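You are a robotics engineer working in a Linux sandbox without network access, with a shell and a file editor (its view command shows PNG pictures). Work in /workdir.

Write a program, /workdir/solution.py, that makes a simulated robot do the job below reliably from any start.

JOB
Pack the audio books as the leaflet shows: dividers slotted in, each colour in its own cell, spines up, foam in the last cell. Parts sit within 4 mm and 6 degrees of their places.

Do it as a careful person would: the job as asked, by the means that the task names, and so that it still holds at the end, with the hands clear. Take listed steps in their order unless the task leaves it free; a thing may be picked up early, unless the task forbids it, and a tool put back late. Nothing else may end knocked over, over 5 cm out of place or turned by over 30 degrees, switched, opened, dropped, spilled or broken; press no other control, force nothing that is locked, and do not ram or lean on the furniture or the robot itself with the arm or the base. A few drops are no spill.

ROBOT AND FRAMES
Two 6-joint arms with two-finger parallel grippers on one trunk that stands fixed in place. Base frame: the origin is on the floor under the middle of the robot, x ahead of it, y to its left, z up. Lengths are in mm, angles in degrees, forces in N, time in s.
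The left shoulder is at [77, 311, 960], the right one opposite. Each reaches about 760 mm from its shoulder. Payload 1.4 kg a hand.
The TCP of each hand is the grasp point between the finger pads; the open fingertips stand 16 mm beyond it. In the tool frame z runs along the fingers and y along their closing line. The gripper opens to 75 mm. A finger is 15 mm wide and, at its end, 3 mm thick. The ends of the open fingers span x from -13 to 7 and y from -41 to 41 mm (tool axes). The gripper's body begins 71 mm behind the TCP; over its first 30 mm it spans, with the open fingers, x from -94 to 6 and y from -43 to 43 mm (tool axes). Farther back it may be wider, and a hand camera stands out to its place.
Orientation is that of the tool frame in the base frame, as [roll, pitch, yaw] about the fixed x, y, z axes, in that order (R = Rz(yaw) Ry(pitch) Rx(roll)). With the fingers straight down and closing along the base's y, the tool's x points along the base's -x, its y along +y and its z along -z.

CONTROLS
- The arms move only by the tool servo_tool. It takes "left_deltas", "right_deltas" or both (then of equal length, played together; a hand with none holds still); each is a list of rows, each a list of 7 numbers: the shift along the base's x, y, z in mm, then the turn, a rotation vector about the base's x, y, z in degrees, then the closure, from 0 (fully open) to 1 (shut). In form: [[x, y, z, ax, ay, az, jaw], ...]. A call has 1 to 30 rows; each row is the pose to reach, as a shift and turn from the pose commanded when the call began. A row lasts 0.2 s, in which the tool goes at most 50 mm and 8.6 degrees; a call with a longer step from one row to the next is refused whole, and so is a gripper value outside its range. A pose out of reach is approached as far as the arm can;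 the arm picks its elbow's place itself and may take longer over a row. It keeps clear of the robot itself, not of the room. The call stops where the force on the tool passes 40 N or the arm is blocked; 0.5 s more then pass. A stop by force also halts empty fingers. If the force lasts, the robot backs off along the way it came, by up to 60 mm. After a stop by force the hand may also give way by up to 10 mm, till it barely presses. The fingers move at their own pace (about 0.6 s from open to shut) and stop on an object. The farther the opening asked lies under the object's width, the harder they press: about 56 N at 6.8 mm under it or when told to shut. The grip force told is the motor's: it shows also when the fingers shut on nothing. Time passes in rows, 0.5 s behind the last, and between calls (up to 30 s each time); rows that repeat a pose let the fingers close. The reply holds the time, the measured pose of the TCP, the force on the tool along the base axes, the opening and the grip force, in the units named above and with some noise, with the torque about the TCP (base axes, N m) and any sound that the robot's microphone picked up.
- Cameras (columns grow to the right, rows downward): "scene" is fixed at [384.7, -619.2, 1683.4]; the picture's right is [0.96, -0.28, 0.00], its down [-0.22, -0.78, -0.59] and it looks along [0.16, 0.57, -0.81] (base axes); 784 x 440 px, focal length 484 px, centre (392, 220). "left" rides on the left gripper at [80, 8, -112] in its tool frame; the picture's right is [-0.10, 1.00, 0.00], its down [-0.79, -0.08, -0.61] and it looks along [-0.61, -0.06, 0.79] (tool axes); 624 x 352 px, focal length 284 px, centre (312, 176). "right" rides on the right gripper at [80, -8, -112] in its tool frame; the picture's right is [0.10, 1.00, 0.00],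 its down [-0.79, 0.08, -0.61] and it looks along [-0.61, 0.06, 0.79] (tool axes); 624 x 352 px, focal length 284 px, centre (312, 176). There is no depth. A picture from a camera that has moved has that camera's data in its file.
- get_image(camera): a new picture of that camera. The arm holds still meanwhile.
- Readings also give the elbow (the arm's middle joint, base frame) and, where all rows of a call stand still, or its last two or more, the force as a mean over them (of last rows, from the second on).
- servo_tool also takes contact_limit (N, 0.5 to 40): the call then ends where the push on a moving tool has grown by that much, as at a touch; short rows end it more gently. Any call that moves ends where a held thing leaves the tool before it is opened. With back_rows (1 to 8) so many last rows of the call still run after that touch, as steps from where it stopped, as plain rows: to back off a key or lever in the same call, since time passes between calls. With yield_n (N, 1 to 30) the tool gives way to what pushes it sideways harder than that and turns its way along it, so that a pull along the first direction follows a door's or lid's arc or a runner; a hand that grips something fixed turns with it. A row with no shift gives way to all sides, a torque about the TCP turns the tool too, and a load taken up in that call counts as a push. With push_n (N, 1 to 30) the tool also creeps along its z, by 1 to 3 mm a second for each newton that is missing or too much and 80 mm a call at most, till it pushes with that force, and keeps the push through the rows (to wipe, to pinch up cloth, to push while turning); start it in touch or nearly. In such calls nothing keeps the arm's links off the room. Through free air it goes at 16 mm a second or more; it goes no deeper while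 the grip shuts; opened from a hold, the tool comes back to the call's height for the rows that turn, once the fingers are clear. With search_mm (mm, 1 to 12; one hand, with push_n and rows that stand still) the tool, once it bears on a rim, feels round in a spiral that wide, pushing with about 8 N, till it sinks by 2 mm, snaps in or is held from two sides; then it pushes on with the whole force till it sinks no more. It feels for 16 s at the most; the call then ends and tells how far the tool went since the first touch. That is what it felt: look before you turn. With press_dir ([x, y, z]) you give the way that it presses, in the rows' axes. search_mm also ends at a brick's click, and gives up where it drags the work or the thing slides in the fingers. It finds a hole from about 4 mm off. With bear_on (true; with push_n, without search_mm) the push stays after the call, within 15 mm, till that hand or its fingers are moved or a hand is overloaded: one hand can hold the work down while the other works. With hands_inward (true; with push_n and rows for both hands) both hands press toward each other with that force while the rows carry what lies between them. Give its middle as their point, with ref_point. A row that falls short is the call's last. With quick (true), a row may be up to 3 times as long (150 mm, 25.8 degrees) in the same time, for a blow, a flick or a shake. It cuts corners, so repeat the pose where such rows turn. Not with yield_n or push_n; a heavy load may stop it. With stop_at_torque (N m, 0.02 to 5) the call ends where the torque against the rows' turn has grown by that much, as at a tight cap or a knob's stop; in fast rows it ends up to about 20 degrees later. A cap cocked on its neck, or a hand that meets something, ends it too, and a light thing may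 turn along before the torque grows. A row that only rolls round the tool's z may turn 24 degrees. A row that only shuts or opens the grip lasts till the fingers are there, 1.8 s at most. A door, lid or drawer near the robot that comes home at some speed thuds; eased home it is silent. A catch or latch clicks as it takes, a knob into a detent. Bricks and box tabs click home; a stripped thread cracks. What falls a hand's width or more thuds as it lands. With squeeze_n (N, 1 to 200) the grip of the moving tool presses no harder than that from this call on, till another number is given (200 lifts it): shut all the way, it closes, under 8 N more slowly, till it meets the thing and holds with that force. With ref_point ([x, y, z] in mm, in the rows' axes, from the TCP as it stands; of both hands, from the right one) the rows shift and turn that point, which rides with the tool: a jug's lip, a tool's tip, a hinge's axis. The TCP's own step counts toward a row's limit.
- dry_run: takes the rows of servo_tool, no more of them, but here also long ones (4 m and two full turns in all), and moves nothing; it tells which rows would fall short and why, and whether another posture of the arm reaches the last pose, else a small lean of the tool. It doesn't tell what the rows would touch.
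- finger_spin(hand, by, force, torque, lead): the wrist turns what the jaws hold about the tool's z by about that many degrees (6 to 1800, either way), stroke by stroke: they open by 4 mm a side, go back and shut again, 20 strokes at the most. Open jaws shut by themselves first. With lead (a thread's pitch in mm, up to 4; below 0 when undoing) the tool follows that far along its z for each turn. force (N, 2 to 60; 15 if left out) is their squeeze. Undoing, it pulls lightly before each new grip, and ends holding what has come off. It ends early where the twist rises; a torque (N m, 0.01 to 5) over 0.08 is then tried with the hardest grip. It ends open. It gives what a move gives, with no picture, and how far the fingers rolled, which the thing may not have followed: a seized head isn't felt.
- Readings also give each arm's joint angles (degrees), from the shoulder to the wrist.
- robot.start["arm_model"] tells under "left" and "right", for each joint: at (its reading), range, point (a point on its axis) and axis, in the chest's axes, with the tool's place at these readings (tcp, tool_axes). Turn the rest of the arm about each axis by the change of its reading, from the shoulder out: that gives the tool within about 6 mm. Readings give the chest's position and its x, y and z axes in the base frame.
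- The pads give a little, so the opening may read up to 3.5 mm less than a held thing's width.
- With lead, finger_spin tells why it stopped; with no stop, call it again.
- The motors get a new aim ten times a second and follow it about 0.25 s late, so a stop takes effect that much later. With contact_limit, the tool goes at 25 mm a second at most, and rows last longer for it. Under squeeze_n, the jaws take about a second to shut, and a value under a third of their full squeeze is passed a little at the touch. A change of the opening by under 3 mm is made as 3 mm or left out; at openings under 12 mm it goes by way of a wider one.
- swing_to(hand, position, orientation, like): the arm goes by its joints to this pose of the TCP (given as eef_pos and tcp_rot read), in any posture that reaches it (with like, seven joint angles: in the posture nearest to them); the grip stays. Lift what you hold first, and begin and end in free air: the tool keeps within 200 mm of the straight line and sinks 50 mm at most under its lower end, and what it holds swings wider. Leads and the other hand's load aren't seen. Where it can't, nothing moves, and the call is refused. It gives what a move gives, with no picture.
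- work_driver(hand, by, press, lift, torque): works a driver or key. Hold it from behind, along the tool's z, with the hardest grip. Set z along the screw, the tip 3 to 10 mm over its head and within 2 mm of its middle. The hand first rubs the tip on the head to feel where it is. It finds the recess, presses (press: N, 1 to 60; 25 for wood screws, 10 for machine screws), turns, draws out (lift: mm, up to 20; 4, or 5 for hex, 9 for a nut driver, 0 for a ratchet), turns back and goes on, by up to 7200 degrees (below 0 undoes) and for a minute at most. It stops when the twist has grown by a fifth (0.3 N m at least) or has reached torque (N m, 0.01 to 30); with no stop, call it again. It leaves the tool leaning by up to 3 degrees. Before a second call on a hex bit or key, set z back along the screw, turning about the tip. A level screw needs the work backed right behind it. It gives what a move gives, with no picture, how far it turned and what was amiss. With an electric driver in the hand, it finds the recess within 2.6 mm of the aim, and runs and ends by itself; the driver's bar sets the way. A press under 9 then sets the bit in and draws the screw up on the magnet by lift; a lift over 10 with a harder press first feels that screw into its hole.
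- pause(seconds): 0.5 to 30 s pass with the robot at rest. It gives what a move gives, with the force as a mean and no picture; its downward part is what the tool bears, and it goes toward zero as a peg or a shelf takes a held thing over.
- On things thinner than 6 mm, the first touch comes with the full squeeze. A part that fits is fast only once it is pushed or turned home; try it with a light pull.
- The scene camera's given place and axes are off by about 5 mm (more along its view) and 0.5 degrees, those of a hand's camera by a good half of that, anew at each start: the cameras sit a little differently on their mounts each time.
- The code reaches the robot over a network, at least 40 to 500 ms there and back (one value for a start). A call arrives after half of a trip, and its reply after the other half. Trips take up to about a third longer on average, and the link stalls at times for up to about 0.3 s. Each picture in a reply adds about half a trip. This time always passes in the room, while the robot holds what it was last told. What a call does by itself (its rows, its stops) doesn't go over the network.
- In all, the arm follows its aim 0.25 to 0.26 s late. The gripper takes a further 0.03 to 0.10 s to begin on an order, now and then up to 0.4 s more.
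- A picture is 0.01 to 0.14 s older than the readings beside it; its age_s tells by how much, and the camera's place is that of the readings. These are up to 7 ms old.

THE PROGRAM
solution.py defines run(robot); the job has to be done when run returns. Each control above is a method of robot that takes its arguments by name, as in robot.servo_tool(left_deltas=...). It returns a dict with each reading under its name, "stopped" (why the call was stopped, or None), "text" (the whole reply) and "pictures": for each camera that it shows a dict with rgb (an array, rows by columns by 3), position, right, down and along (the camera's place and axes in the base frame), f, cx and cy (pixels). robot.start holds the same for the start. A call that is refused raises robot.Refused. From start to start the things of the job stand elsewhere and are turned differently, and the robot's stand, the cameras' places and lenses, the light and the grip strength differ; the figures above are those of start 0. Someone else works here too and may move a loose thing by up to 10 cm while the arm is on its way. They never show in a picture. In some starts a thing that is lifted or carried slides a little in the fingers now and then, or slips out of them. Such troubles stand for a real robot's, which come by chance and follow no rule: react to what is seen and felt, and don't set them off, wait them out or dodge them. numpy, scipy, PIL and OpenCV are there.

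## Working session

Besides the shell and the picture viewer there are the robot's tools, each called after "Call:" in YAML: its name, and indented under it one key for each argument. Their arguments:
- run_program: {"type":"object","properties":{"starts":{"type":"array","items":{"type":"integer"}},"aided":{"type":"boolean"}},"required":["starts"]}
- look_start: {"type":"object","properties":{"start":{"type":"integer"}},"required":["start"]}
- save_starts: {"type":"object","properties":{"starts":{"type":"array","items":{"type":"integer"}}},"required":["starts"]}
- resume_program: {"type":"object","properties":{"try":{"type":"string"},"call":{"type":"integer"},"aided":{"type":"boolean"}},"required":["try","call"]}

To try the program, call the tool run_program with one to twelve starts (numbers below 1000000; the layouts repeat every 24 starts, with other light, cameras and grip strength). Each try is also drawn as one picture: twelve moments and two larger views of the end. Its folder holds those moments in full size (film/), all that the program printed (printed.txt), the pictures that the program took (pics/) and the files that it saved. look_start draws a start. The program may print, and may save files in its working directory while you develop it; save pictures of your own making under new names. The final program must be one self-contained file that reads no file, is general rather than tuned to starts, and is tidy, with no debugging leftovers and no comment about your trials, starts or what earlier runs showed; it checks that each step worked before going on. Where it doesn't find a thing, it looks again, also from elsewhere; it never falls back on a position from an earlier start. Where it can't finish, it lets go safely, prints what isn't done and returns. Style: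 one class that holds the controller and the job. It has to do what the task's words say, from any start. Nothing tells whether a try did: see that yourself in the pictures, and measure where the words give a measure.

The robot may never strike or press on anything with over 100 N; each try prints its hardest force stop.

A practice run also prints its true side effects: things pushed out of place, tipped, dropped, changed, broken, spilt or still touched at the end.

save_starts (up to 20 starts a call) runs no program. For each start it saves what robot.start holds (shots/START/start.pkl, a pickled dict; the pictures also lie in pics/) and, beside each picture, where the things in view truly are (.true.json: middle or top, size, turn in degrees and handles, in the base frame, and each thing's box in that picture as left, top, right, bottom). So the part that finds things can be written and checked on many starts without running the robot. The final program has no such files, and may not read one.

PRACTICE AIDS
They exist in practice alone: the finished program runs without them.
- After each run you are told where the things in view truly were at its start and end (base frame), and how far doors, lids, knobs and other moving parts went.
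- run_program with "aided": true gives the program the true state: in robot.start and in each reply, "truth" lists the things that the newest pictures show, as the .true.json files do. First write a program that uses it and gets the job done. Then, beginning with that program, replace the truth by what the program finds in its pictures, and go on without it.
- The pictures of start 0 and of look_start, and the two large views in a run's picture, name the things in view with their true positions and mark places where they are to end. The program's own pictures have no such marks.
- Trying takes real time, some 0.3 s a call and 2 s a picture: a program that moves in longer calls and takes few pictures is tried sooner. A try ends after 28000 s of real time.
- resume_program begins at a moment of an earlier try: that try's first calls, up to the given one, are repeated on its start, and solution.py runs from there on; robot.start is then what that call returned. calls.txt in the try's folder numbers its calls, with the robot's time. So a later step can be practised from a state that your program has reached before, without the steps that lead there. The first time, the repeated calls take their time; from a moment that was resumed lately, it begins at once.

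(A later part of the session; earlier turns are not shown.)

```bash
cd /workdir && cp -r src src_v4 && wc -l src/* && cat build.sh && cat src/a_head.py
```

```text
   374 src/a_head.py
   434 src/b_core.py
   195 src/c_survey.py
   157 src/c_tsearch.py
   241 src/d_move.py
   104 src/e_box.py
   258 src/f_take.py
   153 src/g_put.py
   114 src/h_job.py
    78 src/z_dev.py
  2108 total
#!/bin/bash
# ./build.sh [final | extra-file]
cd /workdir; cat src/[a-y]_*.py > packer.py
if [ "$1" = final ]; then cp packer.py solution.py; else cat packer.py src/z_dev.py $1 > solution.py; fi
python3 -c "import ast;ast.parse(open('solution.py').read())"; python3 -m pyflakes packer.py 2>/dev/null; wc -l solution.py
"""Packs the audio book box as its leaflet shows.

The box is slid between the two racks, where both hands reach it. The comb and
the cross dividers are slotted in, the cassettes go into their cells by colour
and the foam block goes in last.

All things are modelled as sets of cuboids, whose edges are fitted to the
pictures. One Kalman filter holds the poses of the things together with the
errors of the arms and cameras. Lengths are in mm, angles in degrees.
"""
import itertools

import cv2
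import numpy as np
from scipy.optimize import linear_sum_assignment
from scipy.spatial import ConvexHull
from scipy.spatial.transform import Rotation

TABLE = 740.0
BOX_HALF = (124.2, 90.3)
RIM, FLOOR, WALL, LINER, GROOVE, PITCH = 57.0, 9.0, 5.8, 4.2, 5.0, 41.0
RACK_HALF = (135.0, 125.0)
BOARD = 6.0
SIZES = {"cassette": (109.0, 17.0, 70.0), "foam": (108.0, 34.0, 68.0),
         "comb": (167.0, 3.0, 48.0), "cross": (235.0, 3.0, 48.0)}

# The leaflet's rows, from left to right as seen from the label.
BACK_ROW = ("red", "yellow", "blue", "white")
FRONT_ROW = ("green", "orange", "purple", "foam")
SHADES = {"red": (170, 35, 35), "yellow": (205, 170, 30), "blue": (35, 75, 170),
          "white": (200, 200, 195), "green": (30, 120, 60), "orange": (215, 105, 30),
          "purple": (95, 45, 145)}
# Shade, brightness against the picture's light parts, and the leeway of both, where not as for a coloured cassette.
LOOKS = {"box": ((170, 125, 75), -0.6, 0.2, 0.8), "foam": ((50, 52, 57), -1.3, 0.16, 0.5),
         "comb": ((110, 108, 102), -0.5, 0.12, 0.6), "cross": ((110, 108, 102), -0.5, 0.12, 0.6),
         "white": (SHADES["white"], 0.1, 0.16, 0.5)}

DIVIDERS = ("comb", "cross")

# Where along a part the fingers take it, and the hand's tilt. More tilt reaches farther.
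SPOTS = {"comb": ((-62, 8), (-62, 15), (-62, 25), (-62, 32)),
         "cross": ((-68, 8), (-68, 15), (-72, 22), (-78, 30), (-80, 38))}
SPOTS["cassette"] = SPOTS["foam"] = ((0, 5), (-5, 12), (-12, 18), (-20, 24), (-28, 29), (-34, 33),
                                     (-38, 38), (-40, 42))

OPENING = 75.0
MATCH = 0.38  # the share of a thing's edges that a picture has to show
BITE = 18.0  # how far the fingertips reach down a part
CRUISE = TABLE + 98  # the lowest point of a hand on the way
SLIDE = 18.0  # a load is carried this much higher, as it may slide down between the fingers
CUBE = np.array(list(itertools.product((-1.0, 1.0), repeat=3)))
STANDING = np.array([1, 1, 0.02, 0.005, 0.005, 0.3])  # how a thing on the table can shift


class Record:
    """A bundle of named values."""

    def __init__(self, **values):
        self.__dict__.update(values)


class Trouble(Exception):
    """A step that could not be done."""


class Postponed(Trouble):
    """A step that is not worth trying again before something else has been done."""


# ---------------------------------------------------------------- geometry

def pose(shift=(0, 0, 0), turn=(0, 0, 0)):
    """A 4x4 transform from a shift and a rotation vector."""
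    matrix = np.eye(4)
    matrix[:3, :3] = cv2.Rodrigues(np.radians(np.asarray(turn, float)))[0]
    matrix[:3, 3] = shift
    return matrix


def poses(shifts, turns):
    matrices = np.tile(np.eye(4), (len(shifts), 1, 1))
    matrices[:, :3, :3], matrices[:, :3, 3] = turns.as_matrix(), shifts
    return matrices


def twist(matrix):
    """The shift and the rotation vector of a transform."""
    return np.r_[matrix[:3, 3], Rotation.from_matrix(matrix[:3, :3]).as_rotvec(degrees=True)]


def inverse(matrix):
    result = np.eye(4)
    result[:3, :3] = matrix[:3, :3].T
    result[:3, 3] = -result[:3, :3] @ matrix[:3, 3]
    return result


def apply(matrix, points):
    return np.asarray(points, float) @ matrix[:3, :3].T + matrix[:3, 3]


def offset(start, end):
    """Shift and turn from one pose to another, both along the base axes."""
    step = end @ inverse(start)
    return np.r_[end[:3, 3] - start[:3, 3], twist(step)[3:]]


def moved(matrix, shift=(0, 0, 0), turn=(0, 0, 0)):
    """A pose shifted and turned about its own origin, along the base axes."""
    result = pose(turn=turn) @ matrix
    result[:3, 3] = matrix[:3, 3] + shift
    return result


def heading(matrix):
    return np.degrees(np.arctan2(matrix[1, 0], matrix[0, 0]))


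def wrapped(angle, period=360.0):
    return (angle + period / 2) % period - period / 2


def hand_pose(position, azimuth=0.0, tilt=0.0):
    """Fingers down, then tilted towards the azimuth, in which the hand's camera looks."""
    return pose(position, (0, 0, azimuth)) @ pose(turn=(0, 180 - tilt, 0))


# ---------------------------------------------------------------- shapes
# A shape is an array of cuboids (lowest and highest corner). Its origin is the
# middle of its underside, x runs along it and z is up.

def block(x, y, z):
    return np.sort(np.array([x, y, z], float)).T


def box_shape():
    length, width = BOX_HALF
    inner_x, inner_y, gap = length - WALL, width - WALL, GROOVE / 2
    stops = np.r_[LINER - inner_y, [k * PITCH + side * gap for k in (-1, 0, 1) for side in (-1, 1)],
                  inner_y - LINER].reshape(-1, 2)
    blocks = [block((-length, length), (-width, width), (0, FLOOR))]
    for side in (-1, 1):
        blocks.append(block((-length, length), (side * inner_y, side * width), (0, RIM)))
        blocks.append(block((side * inner_x, side * length), (-width, width), (0, RIM)))
        blocks += [block((end * gap, end * (inner_x - LINER)),
                         (side * (inner_y - LINER), side * inner_y), (FLOOR, RIM)) for end in (-1, 1)]
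        blocks += [block((side * (inner_x - LINER), side * inner_x), span, (FLOOR, RIM))
                   for span in stops]
    return np.array(blocks)


def part_shape(kind):
    length, thickness, height = SIZES[kind]
    across = (-thickness / 2, thickness / 2)
    if kind not in ("comb", "cross"):
        return np.array([block((-length / 2, length / 2), across, (0, height))])
    slots = (-PITCH, 0, PITCH) if kind == "comb" else (0,)
    stops = np.r_[-length / 2, [slot + side * GROOVE / 2 for slot in slots for side in (-1, 1)],
                  length / 2].reshape(-1, 2)
    back = (0, height / 2) if kind == "comb" else (height / 2, height)
    return np.array([block((-length / 2, length / 2), across, back)]
                    + [block(span, across, (0, height)) for span in stops])


def rack_slots(side):
    """Where the cassettes and the dividers stand on a rack; side is +1 for the left one."""
    cassettes = [(x, side * y) for y in (-100, -60, -20, 20) for x in (-66, 66)]
    del cassettes[1]
    return cassettes, [(0, side * 67), (0, side * 107)]


def rack_shape(side):
    blocks = [block((-RACK_HALF[0], RACK_HALF[0]), (-RACK_HALF[1], RACK_HALF[1]), (0, BOARD))]
    for slots, half, gap in zip(rack_slots(side), (50, 100), (9.5, 2.5)):
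        blocks += [block((x - half, x + half), (y + k * gap, y + k * (gap + 3)), (BOARD, BOARD + 14))
                   for x, y in slots for k in (-1, 1)]
    return np.array(blocks)


def finger_drop(tilt):
    """How far the lowest corner of a fingertip is below the TCP at this tilt."""
    return 16 * np.cos(np.radians(tilt)) + 7 * np.sin(np.radians(tilt))


def top_grip(size, along, tilt, lean=0.0, bite=BITE, spare=19.0):
    """The hand's pose in a block's frame, and its opening, for a grip over the block's top.

    A hand that leans to one side turns the block as it closes.
    """
    _, thickness, height = size
    half, cos, sin = thickness / 2, np.cos(np.radians(lean)), abs(np.sin(np.radians(lean)))
    tips = half * (cos - sin) - min(bite, height - 1)
    far, near = half * (cos + sin), (tips * sin - half) / cos
    middle = (along, np.sign(lean) * (far + near) / 2, tips + finger_drop(tilt))
    return (pose((0, 0, height - half), (lean, 0, 0)) @ hand_pose(middle, 0, tilt),
            min(far - near + spare, OPENING))


def rolled(kind, roll):
    """A part as a block that stands on one of its long sides: its frame in the part's, and its size."""
    length, thickness, height = SIZES[kind]
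    size = (length, height, thickness) if roll % 180 else SIZES[kind]
    return pose((0, 0, height / 2), (roll, 0, 0)) @ pose((0, 0, -size[2] / 2)), size


def hand_hulls(opening):
    """Corner points of the two fingers, the gripper's body and the camera, in the tool frame."""
    finger = np.array([(7, 0, 16), (-13, 0, 16), (7, 3, 16), (-13, 3, 16), (7, 0, -71),
                       (-94, 0, -71), (-94, 25, -71), (7, 25, -60), (7, 25, -90)], float)
    return ([(finger + (0, opening / 2, 0)) * (1, side, 1) for side in (-1, 1)]
            + [CUBE * (51, 46, 21) + (-44, 0, -89), CUBE * (50, 18, 16) + (50, 0, -116)])


def hand_points(opening):
    """Points all over the hand, in the tool frame."""
    return np.vstack([np.linspace(hull[a], hull[b], 9) for hull in hand_hulls(opening)
                      for a, b in itertools.combinations(range(len(hull)), 2)])


def gap_to_hand(points, opening):
    """About how far points, given in a hand's frame, stay from that hand."""
    planes = [ConvexHull(hull).equations for hull in hand_hulls(opening)]
    return min((points @ each[:, :3].T + each[:, 3]).max(1).min() for each in planes)


def corners(shape):
    low, high = shape[:, 0].min(0), shape[:, 1].max(0)
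    return np.array(list(itertools.product(*zip(low, high))))


def footprint(shape):
    return corners(shape)[-1, :2]


def clearance(first, first_half, second, second_half):
    """The gap between rectangles given by (x, y, heading) and half sizes; below 0 they overlap."""
    first, second = np.asarray(first, float), np.asarray(second, float)
    between = (second[..., 0] - first[..., 0]) + 1j * (second[..., 1] - first[..., 1])
    turn = np.radians(second[..., 2] - first[..., 2])
    cos, sin, gaps = np.abs(np.cos(turn)), np.abs(np.sin(turn)), []
    for place, own, other in ((first, first_half, second_half), (second, second_half, first_half)):
        local = between * np.exp(-1j * np.radians(place[..., 2]))
        gaps += [np.abs(local.real) - own[0] - cos * other[0] - sin * other[1],
                 np.abs(local.imag) - own[1] - sin * other[0] - cos * other[1]]
    return np.max(gaps, axis=0)


def edge_points(shape, spacing):
    """Points on the cuboids' edges, with direction, edge number and the two face normals."""
    rows = []
    for low, high in shape:
        for axis, ends in itertools.product(range(3), itertools.product((0, 1), repeat=2)):
            count = max(1, int((high[axis] - low[axis]) / spacing))
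            points, normals = np.empty((count, 3)), np.zeros(3)
            points[:, axis] = low[axis] + (np.arange(count) + 0.5) / count * (high[axis] - low[axis])
            for other, end in zip(np.delete(np.arange(3), axis), ends):
                points[:, other] = (low, high)[end][other]
                normals[other] = 2 * end - 1
            rows.append(np.c_[points, np.tile(np.r_[np.eye(3)[axis], normals, len(rows)], (count, 1))])
    rows = np.vstack(rows)
    return Record(point=rows[:, :3], along=rows[:, 3:6], normals=rows[:, 6:9],
                  edge=rows[:, 9].astype(int))


def face_points(size, spacing):
    """Points on the faces of a block around the origin, each with its share of the area along the normal."""
    counts, rows = np.ceil(size / spacing).astype(int), []
    for axis, side in itertools.product(range(3), (-1, 1)):
        lines = [(np.arange(count) + 0.5) / count - 0.5 for count in counts]
        lines[axis] = [side / 2]
        area = side * np.eye(3)[axis] * np.prod(np.delete(size / counts, axis))
        rows += [np.r_[size * point, area] for point in itertools.product(*lines)]
    return Record(point=np.array(rows)[:, :3], area=np.array(rows)[:, 3:])


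def cast(origin, directions, solids):
    """Depth, solid and face axis that each ray meets first; solids are (pose, shape) pairs."""
    depth = np.full(len(directions), np.inf)
    solid, face = np.full((2, len(directions)), -1)
    for number, (matrix, shape) in enumerate(solids):
        start = apply(inverse(matrix), origin)
        local = directions @ matrix[:3, :3]
        slope = 1 / np.where(np.abs(local) < 1e-9, 1e-9, local)
        bounds = (corners(shape)[[0, -1], None] - start) * slope
        rays = np.flatnonzero(bounds.min(0).max(1) < bounds.max(0).min(1))
        low, high = ((shape[:, k] - start) * slope[rays, None] for k in (0, 1))
        entry = np.minimum(low, high)
        near, far = entry.max(2), np.maximum(low, high).min(2)
        near = np.where((near < far) & (near > 0), near, np.inf)
        first = (np.arange(len(rays)), near.argmin(1))
        closer = near[first] < depth[rays]
        rays = rays[closer]
        depth[rays], solid[rays], face[rays] = near[first][closer], number, entry[first].argmax(1)[closer]
    return depth, solid, face


# ---------------------------------------------------------------- pictures

def camera_pose(picture):
    matrix = np.eye(4)
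    axes = np.transpose([picture["right"], picture["down"], picture["along"]])
    matrix[:3, :3], matrix[:3, 3] = Rotation.from_matrix(axes).as_matrix(), picture["position"]
    return matrix


def prepared(view):
    """Adds to a view what the edge fits work on: log colours with the hue stressed, and edge maps."""
    log = np.log(view.rgb + 20)
    view.features = np.ascontiguousarray(2 * log - 1.4 * log.mean(2, keepdims=True))
    view.coarse, view.fine = edge_maps(view.features, view.hidden)
    return view


def hue(rgb):
    """Red over green and green over blue, as logarithms."""
    return -np.diff(np.log(np.asarray(rgb, np.float32) + 12), axis=-1)


def project(view, points):
    """Pixels of points that are given in the camera's frame."""
    return view.focal * points[..., :2] / np.maximum(points[..., 2:], 1.0) + view.centre


def look_up(maps, pixels, layer=0):
    """Values of a stack of maps at the nearest pixels; zero outside the picture."""
    _, height, width = maps.shape
    column, row = np.rint(pixels[..., 0]).astype(np.int32), np.rint(pixels[..., 1]).astype(np.int32)
    inside = (column >= 0) & (column < width) & (row >= 0) & (row < height)
    return maps.take((layer * height + row) * width + column, mode="clip") * inside


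def blurred(image, sigma):
    return cv2.GaussianBlur(image, (0, 0), sigma)


def edge_maps(features, hidden):
    """How much each pixel looks like an edge, for twelve directions, coarse and fine."""
    smooth = blurred(features, 0.8)
    gx, gy = cv2.Sobel(smooth, -1, 1, 0) / 8, cv2.Sobel(smooth, -1, 0, 1) / 8
    xx, xy, yy = (np.einsum("ijk,ijk->ij", a, b) for a, b in ((gx, gx), (gx, gy), (gy, gy)))
    power = [np.sqrt(np.abs(c * c * xx + 2 * c * s * xy + s * s * yy)) for c, s in
             ((np.float32(np.cos(a)), np.float32(np.sin(a))) for a in np.arange(12) * np.pi / 12)]
    coarse, fine = [], []
    for k in range(12):
        edge = np.tanh(np.maximum(power[k] - 1.5 * power[k - 6], 0) / 0.06)
        clutter = 0.7 * blurred(edge, 6)
        coarse.append(1.6 * (blurred(edge, 2) - clutter) * ~hidden)
        fine.append((blurred(edge, 0.7) - clutter) * ~hidden)
    return np.array(coarse), np.array(fine)


def direction_layer(normals):
    return np.rint(np.arctan2(normals[:, 1], normals[:, 0]) * 12 / np.pi).astype(np.int32) % 12


def nearest_edges(features, pixels, normals, reach):
    """Distance along each normal to the likeliest edge, and how clear that edge is."""
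    steps = np.arange(-2 * reach - 1, 2 * reach + 1.1, 0.5)
    tangents = normals @ [[0, -1], [1, 0]]
    profile = 0
    for slide in (-1.5, -0.5, 0.5, 1.5):
        grid = ((pixels + slide * tangents)[:, None] + steps[:, None] * normals[:, None])
        profile = profile + cv2.remap(features, grid.astype(np.float32), None, cv2.INTER_CUBIC,
                                      borderMode=cv2.BORDER_REPLICATE) / 4
    contrast = np.linalg.norm(profile[:, 4:] - profile[:, :-4], axis=2)
    before, peak, after = contrast[:, :-2], contrast[:, 1:-1], contrast[:, 2:]
    steps = steps[3:-3]
    merit = ((peak >= before) & (peak > after)) * np.tanh(peak / 0.4) * np.exp(-0.5 * (steps / reach) ** 2)
    best = (np.arange(len(merit)), merit.argmax(1))
    before, peak, after, found = before[best], peak[best], after[best], merit[best] > 0
    shift = steps[best[1]] + 0.25 * (before - after) / np.minimum(before - 2 * peak + after, -1e-6)
    return np.where(found, shift, 0), found * np.tanh(peak / 0.2) ** 2
```

```bash
cd /workdir && cat src/b_core.py
```

```text
class Packer:
    """The controller and the job."""

    def __init__(self, robot):
        self.robot = robot
        self.random = np.random.default_rng(0)
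        self.mean, self.covariance = np.zeros(0), np.zeros((0, 0))
        self.things, self.parts, self.racks = [], [], []
        self.box = self.foam = self.label_side = None
        self.certain = self.add_states(np.zeros(6))
        self.arms = [self.make_arm(name, side) for name, side in (("left", 1), ("right", -1))]
        self.scene = self.make_camera("scene", None, [6, 6, 8, 0.5, 0.5, 0.5])
        self.prior = self.mean.copy(), self.covariance.copy()

    # ------------------------------------------------------------ the filter

    def add_states(self, spread):
        known = len(self.mean)
        self.mean = np.r_[self.mean, np.zeros(len(spread))]
        self.covariance = np.pad(self.covariance, (0, len(spread)))
        self.covariance[known:, known:] = np.diag(np.square(spread))
        return np.arange(known, len(self.mean))

    def add_thing(self, kind, shape, parent, place, spread):
        thing = Record(kind=kind, name=kind, shape=shape, parent=parent, place=place, match=0.0, lost=False,
                       states=self.add_states(spread))
        self.things.append(thing)
        return thing

    def frame(self, thing, mean=None):
        """The true pose of a thing, camera or hand in the base frame."""
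        mean = self.mean if mean is None else mean
        if thing is None:
            return np.eye(4)
        error = mean[thing.states]
        if thing.kind == "arm":
            return self.true_pose(thing, thing.angles, thing.reading, error)
        return self.frame(thing.parent, mean) @ thing.place @ pose(error[:3], error[3:])

    def sensitivity(self, thing, known):
        """How a frame moves, along its own axes, with each state; known is a cache."""
        if thing is None:
            return np.zeros((6, len(self.mean)))
        if id(thing) not in known:
            back = inverse(self.frame(thing))
            rows = self.carried(back @ self.frame(thing.parent), self.sensitivity(thing.parent, known))
            if thing.kind == "arm":
                for state in thing.states:
                    mean = self.mean.copy()
                    mean[state] += 0.1
                    rows[:, state] = twist(back @ self.frame(thing, mean)) / 0.1
            else:
                rows[:, thing.states] = np.eye(6)
            known[id(thing)] = rows
        return known[id(thing)]

    @staticmethod
    def carried(matrix, rows):
        """Small motions of a frame, seen in another frame in which the first has this pose."""
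        turn = matrix[:3, :3] @ rows[3:]
        return np.vstack([matrix[:3, :3] @ rows[:3] + np.cross(matrix[:3, 3], np.radians(turn).T).T, turn])

    def relative(self, thing, base, mean=None):
        return inverse(self.frame(base, mean)) @ self.frame(thing, mean)

    def relative_sensitivity(self, thing, base, known):
        return (self.sensitivity(thing, known)
                - self.carried(self.relative(base, thing), self.sensitivity(base, known)))

    def attach(self, thing, parent):
        """From now on the thing rides with this parent."""
        change = np.eye(len(self.mean))
        change[thing.states] = self.relative_sensitivity(thing, parent, {})
        self.covariance = change @ self.covariance @ change.T
        thing.place, thing.parent = self.relative(thing, parent), parent
        self.mean[thing.states] = 0

    def reframe(self, thing, change):
        """Describes a symmetrical thing in another of its frames."""
        error, rates = self.mean[thing.states], self.carried(inverse(change), np.eye(6))
        thing.place = thing.place @ pose(error[:3], error[3:]) @ change
        self.mean[thing.states] = 0
        self.covariance[thing.states] = rates @ self.covariance[thing.states]
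        self.covariance[:, thing.states] = self.covariance[:, thing.states] @ rates.T

    def loosen(self, thing, spread, pivot=(0, 0, 0)):
        """Allows for an unseen shift of a thing and a turn about this point of it."""
        noise = self.carried(pose(pivot), np.diag(np.asarray(spread, float)))
        self.covariance[np.ix_(thing.states[-6:], thing.states[-6:])] += noise @ noise.T

    def reset(self, thing, parent, place, spread, axes=slice(None)):
        """Gives a thing a new place and forgets what was known about these axes of it."""
        thing.parent, thing.place, thing.lost = parent, place, False
        self.mean[thing.states] = 0
        self.covariance[thing.states[axes]] = 0
        self.covariance[:, thing.states[axes]] = 0
        self.loosen(thing, spread)

    def lose(self, thing):
        """Notes that a thing isn't where it was thought to be."""
        self.reset(thing, None, self.frame(thing), np.zeros(6))
        thing.lost = True

    def known(self):
        return [thing for thing in self.things if not thing.lost and not (thing.parent and thing.parent.lost)]

    def standing(self):
        return [thing for thing in self.known() if thing.parent not in self.arms]

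    def family(self, parent):
        return [parent] + [part for part in self.parts if part.parent is parent]

    def load(self, arm):
        return next((thing for thing in self.things if thing.parent is arm), None)

    def ground(self, thing):
        """A thing's x, y and heading."""
        matrix = self.frame(thing)
        return np.array([*matrix[:2, 3], heading(matrix)])

    # ------------------------------------------------------------ the arms

    # Spread of an arm's errors: joint zeros, joint gains, sag under gravity, shift and
    # lean of its base, and a remainder at the hand that changes with the posture.
    ARM_SPREAD = np.r_[[1, 1, 1, 3, 3, 3], [0.25] * 6, [0.4] * 3, [8, 8, 8, 0.3, 0.3],
                       [0.9] * 3, [0.18] * 3]

    def make_arm(self, name, side):
        start = self.robot.start
        model = start["arm_model"][name]
        chest = np.eye(4)
        chest[:3, :3], chest[:3, 3] = np.transpose(start["chest axes"]), start["chest position"]
        home = np.eye(4)
        home[:3, :3], home[:3, 3] = np.transpose(model["tool_axes"]), model["tcp"]
        limits = np.array(model["range"])
        joints = np.flatnonzero(limits[:, 1] > limits[:, 0])
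        axes = np.array(model["axis"])[joints] @ chest[:3, :3].T
        arm = Record(kind="arm", name=name, side=side, parent=None, lost=False, joints=joints,
                     limits=limits[joints], zero=np.array(model["at"])[joints], home=chest @ home,
                     pivots=apply(chest, np.array(model["point"])[joints]),
                     axes=axes / np.linalg.norm(axes, axis=1)[:, None],
                     states=self.add_states(self.ARM_SPREAD), trim=np.zeros(6), held=0.0)
        self.take_reading(arm, start)
        arm.command, arm.opening, arm.seen_at = arm.reading, arm.width, arm.angles
        arm.camera = self.make_camera(name, arm, [2.5, 2.5, 2.5, 0.3, 0.3, 0.3])
        return arm

    @staticmethod
    def take_reading(arm, reply):
        arm.reading = np.eye(4)
        arm.reading[:3, :3] = Rotation.from_euler("xyz", reply[arm.name + "_tcp_rot"], degrees=True).as_matrix()
        arm.reading[:3, 3] = reply[arm.name + "_eef_pos"]
        arm.posture = list(reply[arm.name + "_joint angles"])
        arm.angles = np.array(arm.posture)[arm.joints]
        arm.width = reply[arm.name + "_gripper_width"]

    @staticmethod
    def chain(arm, angles):
        """The hand's nominal pose and the joints' pivots and axes at these angles."""
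        matrix, pivots, axes = np.eye(4), np.empty((6, 3)), np.empty((6, 3))
        for k, angle in enumerate(angles - arm.zero):
            pivots[k], axes[k] = apply(matrix, arm.pivots[k]), matrix[:3, :3] @ arm.axes[k]
            step = pose(turn=arm.axes[k] * angle)
            step[:3, 3] = arm.pivots[k] - step[:3, :3] @ arm.pivots[k]
            matrix = matrix @ step
        return matrix @ arm.home, pivots, axes

    def jacobian(self, arm, angles):
        """The hand's shift and turn for a degree of each joint."""
        hand, pivots, axes = self.chain(arm, angles)
        return np.vstack([np.radians(np.cross(axes, hand[:3, 3] - pivots).T), axes.T])

    def true_pose(self, arm, angles, reading, error):
        nominal, pivots, axes = self.chain(arm, angles)
        levers = apply(nominal, (-30, 0, -100)) - pivots[1:4]
        bend = error[:6] + error[6:12] * (angles - arm.zero) / 60
        bend[1:4] += error[12:15] * np.cross(axes[1:4], levers)[:, 2] / (400, 300, 100)
        base = pose(arm.pivots[0] + error[15:18], (*error[18:20], 0)) @ pose(-arm.pivots[0])
        return (base @ self.chain(arm, angles + bend)[0] @ inverse(nominal) @ reading
                @ pose(error[20:23], error[23:]))

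    def solve(self, arm, goal):
        """Joint angles for a nominal pose, and by how much they miss it."""
        angles, weights = np.array([0, 35, 85, 40, 90, 0.0]), np.array([1, 1, 1, 3, 3, 3])
        for _ in range(25):
            miss = offset(self.chain(arm, angles)[0], goal) * weights
            if np.linalg.norm(miss) < 0.1:
                break
            rates = self.jacobian(arm, angles) * weights[:, None]
            step = np.linalg.solve(rates.T @ rates + 0.01 * np.eye(6), rates.T @ miss)
            step *= min(1, 35 / np.abs(step).max())
            angles = np.clip(angles + step, *arm.limits.T)
        return angles, np.linalg.norm(miss)

    def as_read(self, arm, goal):
        """What the readings will tell when the hand truly has this pose."""
        reading = arm.reading @ inverse(self.frame(arm)) @ goal
        for _ in range(2):
            truly = self.true_pose(arm, self.solve(arm, reading)[0], reading, self.mean[arm.states])
            reading = reading @ inverse(truly) @ goal
        return reading

    def slack(self, arm, goal):
        """The degrees that the tightest joint has to spare at this true pose; below 0 it is out of reach."""
        angles, miss = self.solve(arm, arm.reading @ inverse(self.frame(arm)) @ goal)
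        return min(np.abs(arm.limits - angles[:, None]).min(), (angles[2] - 22) / 2.7) - miss

    def reaches(self, arm, goal, spare=6):
        return self.slack(arm, goal) > spare

    # ------------------------------------------------------------ seeing

    def make_camera(self, name, arm, spread):
        place = camera_pose(self.robot.start["pictures"][name])
        if arm is not None:
            place = inverse(arm.reading) @ place
        return Record(kind="camera", name=name, parent=arm, place=place, states=self.add_states(spread))

    def snap(self, camera):
        """Takes a picture and prepares it for fitting."""
        picture = self.robot.get_image(camera=camera.name)["pictures"][camera.name]
        if camera.parent is not None:
            self.renew_remainder(camera.parent, picture)
        view = Record(camera=camera, rgb=np.array(picture["rgb"], np.float32), focal=picture["f"],
                      centre=np.array([picture["cx"], picture["cy"]]) - 0.5)
        view.hidden = np.any([self.arm_mask(view, arm, self.frame(arm), arm.angles)
                              for arm in self.arms], axis=0)
        return prepared(view)

    def renew_remainder(self, arm, picture):
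        """The farther the arm has moved since its last picture, the less its remainder holds."""
        arm.reading = camera_pose(picture) @ inverse(arm.camera.place)
        kept = 0.98 * np.exp(-0.5 * np.sum((arm.angles - arm.seen_at) ** 2) / 30 ** 2)
        states, arm.seen_at = arm.states[-6:], arm.angles
        self.mean[states] *= kept
        self.covariance[states] *= kept
        self.covariance[:, states] *= kept
        self.covariance[states, states] += (1 - kept ** 2) * self.ARM_SPREAD[-6:] ** 2

    def arm_mask(self, view, arm, hand, angles):
        """The pixels that an arm may hide."""
        mask = np.zeros(view.rgb.shape[:2], np.uint8)
        hulls = hand_hulls(arm.width)
        if arm is view.camera.parent:
            del hulls[3:]
        else:
            links = np.vstack([apply(inverse(hand), self.chain(arm, angles)[1][1:5]), (-44, 0, -130)])
            hulls += [36 * CUBE + point for a, b in zip(links, links[1:]) for point in np.linspace(a, b, 7)]
        to_camera = inverse(self.frame(view.camera)) @ hand
        for hull in hulls:
            points = apply(to_camera, hull)
            if points[:, 2].min() > 10:
                cv2.fillConvexPoly(mask, cv2.convexHull(project(view, points).astype(np.int32)), 1)
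        return cv2.dilate(mask, np.ones((11, 11), np.uint8)) > 0

    def visible_edges(self, view, things, mean, alone=False):
        """Points on those edges of the things that the camera should see."""
        solids = {thing: (self.relative(thing, view.camera, mean), thing.shape)
                  for thing in things + ([] if alone else self.known())}
        columns = []
        for index, thing in enumerate(things):
            matrix = solids[thing][0]
            spacing = np.clip(4 * np.linalg.norm(matrix[:3, 3]) / view.focal, 2, 8)
            edges = edge_points(thing.shape, spacing)
            facing = ((apply(inverse(matrix), (0, 0, 0)) - edges.point) * edges.normals > 0).any(1)
            rough = (edges.point[:, 2] < 0.5) & (thing.parent is None)
            columns.append(np.c_[edges.point, edges.along, apply(matrix, edges.point),
                                 edges.along @ matrix[:3, :3].T, edges.edge + 1000 * index, rough][facing])
        rows = np.vstack(columns)
        pixels = project(view, rows[:, 6:9])
        tangents = project(view, rows[:, 6:9] + 0.1 * rows[:, 9:12]) - pixels
        lengths = np.linalg.norm(tangents, axis=1)
        keep = ((rows[:, 8] > 25) & (lengths * rows[:, 8] > 0.025 * view.focal)
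                & (pixels > 3).all(1) & (pixels < np.array(view.hidden.shape[::-1]) - 4).all(1))
        if not alone:
            keep &= ~look_up(view.hidden[None], pixels)
        rows, pixels, normals = rows[keep], pixels[keep], tangents[keep] / lengths[keep, None] @ [[0, 1], [-1, 0]]
        hits = [cast(np.zeros(3), np.c_[(pixels + k * normals - view.centre) / view.focal, np.ones(len(rows))],
                     list(solids.values())) for k in (-0.02, 0.02)]
        on = [(np.abs(depth - rows[:, 8]) < 0.5) & (solid == rows[:, 12] // 1000) for depth, solid, _ in hits]
        keep = ((on[0] | on[1]) & (np.minimum(hits[0][0], hits[1][0]) > rows[:, 8] - 0.5)
                & ~(on[0] & on[1] & (hits[0][2] == hits[1][2])))
        rows, crease = rows[keep], (on[0] & on[1])[keep]
        _, edge, counts = np.unique(rows[:, 12], return_inverse=True, return_counts=True)
        return Record(point=rows[:, :3], along=rows[:, 3:6], owner=(rows[:, 12] // 1000).astype(int),
                      count=counts[edge], rough=rows[:, 13] > 0, crease=crease,
                      weight=np.where(crease, 0.4, 0.7) / np.sqrt(counts[edge] + 4))

    def edge_geometry(self, view, things, edges, mean):
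        """Pixels and normals of edge points, and how they move with their thing."""
        matrices = np.array([self.relative(thing, view.camera, mean) for thing in things])[edges.owner]
        turns = matrices[:, :3, :3]
        points = np.einsum("nij,nj->ni", turns, edges.point) + matrices[:, :3, 3]
        depth = np.maximum(points[:, 2], 10)[:, None, None]
        rates = view.focal / depth * (turns[:, :2] - points[:, :2, None] / depth * turns[:, 2:])
        tangents = np.einsum("nij,nj->ni", rates, edges.along)
        normals = tangents / np.linalg.norm(tangents, axis=1)[:, None] @ [[0, 1], [-1, 0]]
        rates = np.concatenate([rates, np.radians(np.cross(edges.point[:, None], rates))], axis=2)
        return project(view, points), normals, rates, view.focal / depth[:, 0, 0]

    def fit(self, view, things, least=MATCH):
        """Fits the things' edges to a picture and learns from it if enough of them match.

        Returns the share that matches; it is not a number if the things are out of sight.
        """
        for thing in things:
            thing.match = np.nan
        edges = self.visible_edges(view, things, self.mean)
        if len(edges.point) < 20:
            return np.nan
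        values, vectors = np.linalg.eigh(self.covariance)
        root, known = vectors * np.sqrt(np.maximum(values, 0)), {}
        motions = np.vstack([self.relative_sensitivity(thing, view.camera, known) for thing in things]) @ root
        basis = np.linalg.svd(motions, full_matrices=False)[2].T
        problem = Record(view=view, things=things, root=root @ basis,
                         motions=(motions @ basis).reshape(len(things), 6, -1))
        results = [self.refine(problem, guess) for guess in self.guesses(problem, edges)]
        result = max(results, key=lambda result: result.score)
        if result.match >= least:
            shrink = np.eye(len(result.guess)) - np.linalg.inv(result.information)
            self.mean = self.mean + problem.root @ result.guess
            self.covariance = self.covariance - problem.root @ shrink @ problem.root.T
        for thing, match in zip(things, result.matches):
            thing.match = match
        return result.match

    def fit_loosely(self, view, things, doubts):
        """Fits with more room for some things, given as the arguments of loosen. The room goes if it fails."""
        covariance = self.covariance.copy()
        for doubt in doubts:
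            self.loosen(*doubt)
        match = self.fit(view, things, MATCH + 0.04)
        if not match >= MATCH + 0.04:
            self.covariance = covariance
        return match

    def measure(self, view, things):
        """Fits standing things. If they don't match, the arm or the box may be farther off than thought."""
        match = self.fit(view, things)
        if match < MATCH:
            doubts = [(self.box, STANDING * 6)]
            if view.camera.parent:
                doubts.append((view.camera.parent, (4, 4, 4, 1.2, 1.2, 1.2)))
            self.fit_loosely(view, self.standing(), doubts)
            match = self.fit(view, things, least=np.inf)
        return match

    def guesses(self, problem, edges):
        """The few best starting points for a fit, out of many drawn from what is known so far."""
        view = problem.view
        pixels, normals, rates, _ = self.edge_geometry(view, problem.things, edges, self.mean)
        chosen = self.random.permutation(len(pixels))[:350]
        rates = rates[chosen] @ problem.motions[edges.owner[chosen]]
        pixels, normals = pixels[chosen].astype(np.float32), normals[chosen]
        weights = (edges.weight[chosen] * len(edges.weight) / len(chosen)).astype(np.float32)
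        across = np.einsum("ni,nij->nj", normals, rates) / np.sqrt(len(chosen))
        _, spread, axes = np.linalg.svd(across, full_matrices=False)
        used = np.clip(np.sum(spread > 0.3), 1, 8)
        spread, axes, layers = spread[:used], axes[:used], direction_layer(normals)
        rates = (rates @ axes.T).reshape(-1, used).T.astype(np.float32)

        def score(maps, draws):
            shifted = (pixels + (part.astype(np.float32) @ rates).reshape(len(part), -1, 2)
                       for part in np.array_split(draws, len(draws) // 500 + 1))
            return (np.concatenate([look_up(maps, part, layers) @ weights for part in shifted])
                    - 0.3 * np.sum(draws ** 2, axis=1))

        count = int(np.clip(30 * np.prod(1 + spread / 1.5), 300, 16000))
        draws = np.vstack([np.zeros(used), 1.3 * self.random.normal(size=(count, used))])
        draws = draws[np.argsort(-score(view.coarse, draws))[:40 if count > 2000 else 12]]
        for maps, step in zip([view.coarse] * 4 + [view.fine] * 5, (2, 1.5, 1.5, 1, 1, 1, 0.7, 0.5, 0.4)):
            noise = self.random.normal(size=(len(draws), 24, used)) * np.minimum(0.7 * step / spread, 0.5)
            noise[:, 0] = 0
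            trials = draws[:, None] + noise
            scores = score(maps, trials.reshape(-1, used)).reshape(len(draws), -1)
            draws = trials[np.arange(len(draws)), scores.argmax(1)]
        best = []
        for draw in draws[np.argsort(-scores.max(1))]:
            if all(np.linalg.norm((draw - other) * spread) > 1.5 for other in best):
                best.append(draw)
        return [draw @ axes for draw in best[:3]]

    def refine(self, problem, guess):
        """Robust least squares on the distances between the model's edges and the picture's."""
        view, things = problem.view, problem.things
        for round_, reach in enumerate((2.5, 2.0, 1.5, 1.2)):
            mean = self.mean + problem.root @ guess
            if round_ == 0:
                edges = self.visible_edges(view, things, mean)
                if len(edges.point) < 20:
                    return Record(score=-np.inf, match=0.0, matches=[0.0] * len(things))
            pixels, normals, rates, scale = self.edge_geometry(view, things, edges, mean)
            gaps, clarity = nearest_edges(view.features, pixels, normals, reach)
            rates = np.einsum("ni,nij->nj", np.einsum("ni,nij->nj", normals, rates), problem.motions[edges.owner])
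            bias = (0.15 if view.camera.parent else 0.5) ** 2 + (np.where(edges.rough, 1.5, 0.15) * scale) ** 2
            trust = clarity / (0.3 ** 2 + 0.5 * edges.count * bias)
            step = np.zeros_like(guess)
            for _ in range(4):
                weights = trust / (1 + ((gaps - rates @ step) / (0.6 * reach)) ** 2) ** 2
                information = rates.T @ (rates * weights[:, None]) + np.eye(len(guess))
                step = np.linalg.solve(information, rates.T @ (weights * gaps) - guess)
            guess, gaps = guess + step, gaps - rates @ step
        agreement = clarity * np.exp(-0.5 * (gaps / 0.6) ** 2)
        counted = edges.weight * ~edges.rough
        sums, totals = (np.bincount(edges.owner, terms, len(things)) for terms in (agreement * counted, counted))
        return Record(guess=guess, information=information,
                      score=sums.sum() - 0.3 * guess @ guess, match=sums.sum() / max(totals.sum(), 1e-6),
                      matches=np.where(totals > 1, sums / np.maximum(totals, 1), np.nan))

    def sweep(self, view, thing, xs, ys, yaws, tint=None):
        """Scores of a thing standing at each of a grid of places: by edges, and by its colour."""
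        grid = np.array([(x, y, 0) for x in xs for y in ys], float)
        middle, scores = grid.mean(0), []
        to_camera = inverse(self.frame(view.camera))
        shifts = ((grid - middle) @ to_camera[:3, :3].T).astype(np.float32)[:, None]
        low, high = corners(thing.shape)[[0, -1]]
        inside = low + (high - low) * self.random.uniform(0.05, 0.95, (60, 3))
        kept = thing.parent, thing.place
        for yaw in yaws:
            thing.parent, thing.place = None, pose(middle + (0, 0, TABLE), (0, 0, yaw))
            edges = self.visible_edges(view, [thing], self.mean, alone=True)
            normals = self.edge_geometry(view, [thing], edges, self.mean)[1]
            chosen = self.random.permutation(len(normals))[:160]
            matrix = self.relative(thing, view.camera)
            pixels = project(view, apply(matrix, edges.point[chosen]).astype(np.float32) + shifts)
            weights = np.where(edges.crease[chosen], 0.5, 1)
            score = look_up(view.coarse, pixels, direction_layer(normals[chosen])) @ weights / weights.sum()
            if tint is not None:
                score += look_up(tint[None], project(view, apply(matrix, inside) + shifts)).mean(1)
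            scores.append(score)
        thing.parent, thing.place = kept
        places = [(*point[:2], yaw) for yaw in yaws for point in grid]
        return np.array(places), np.concatenate(scores)
```

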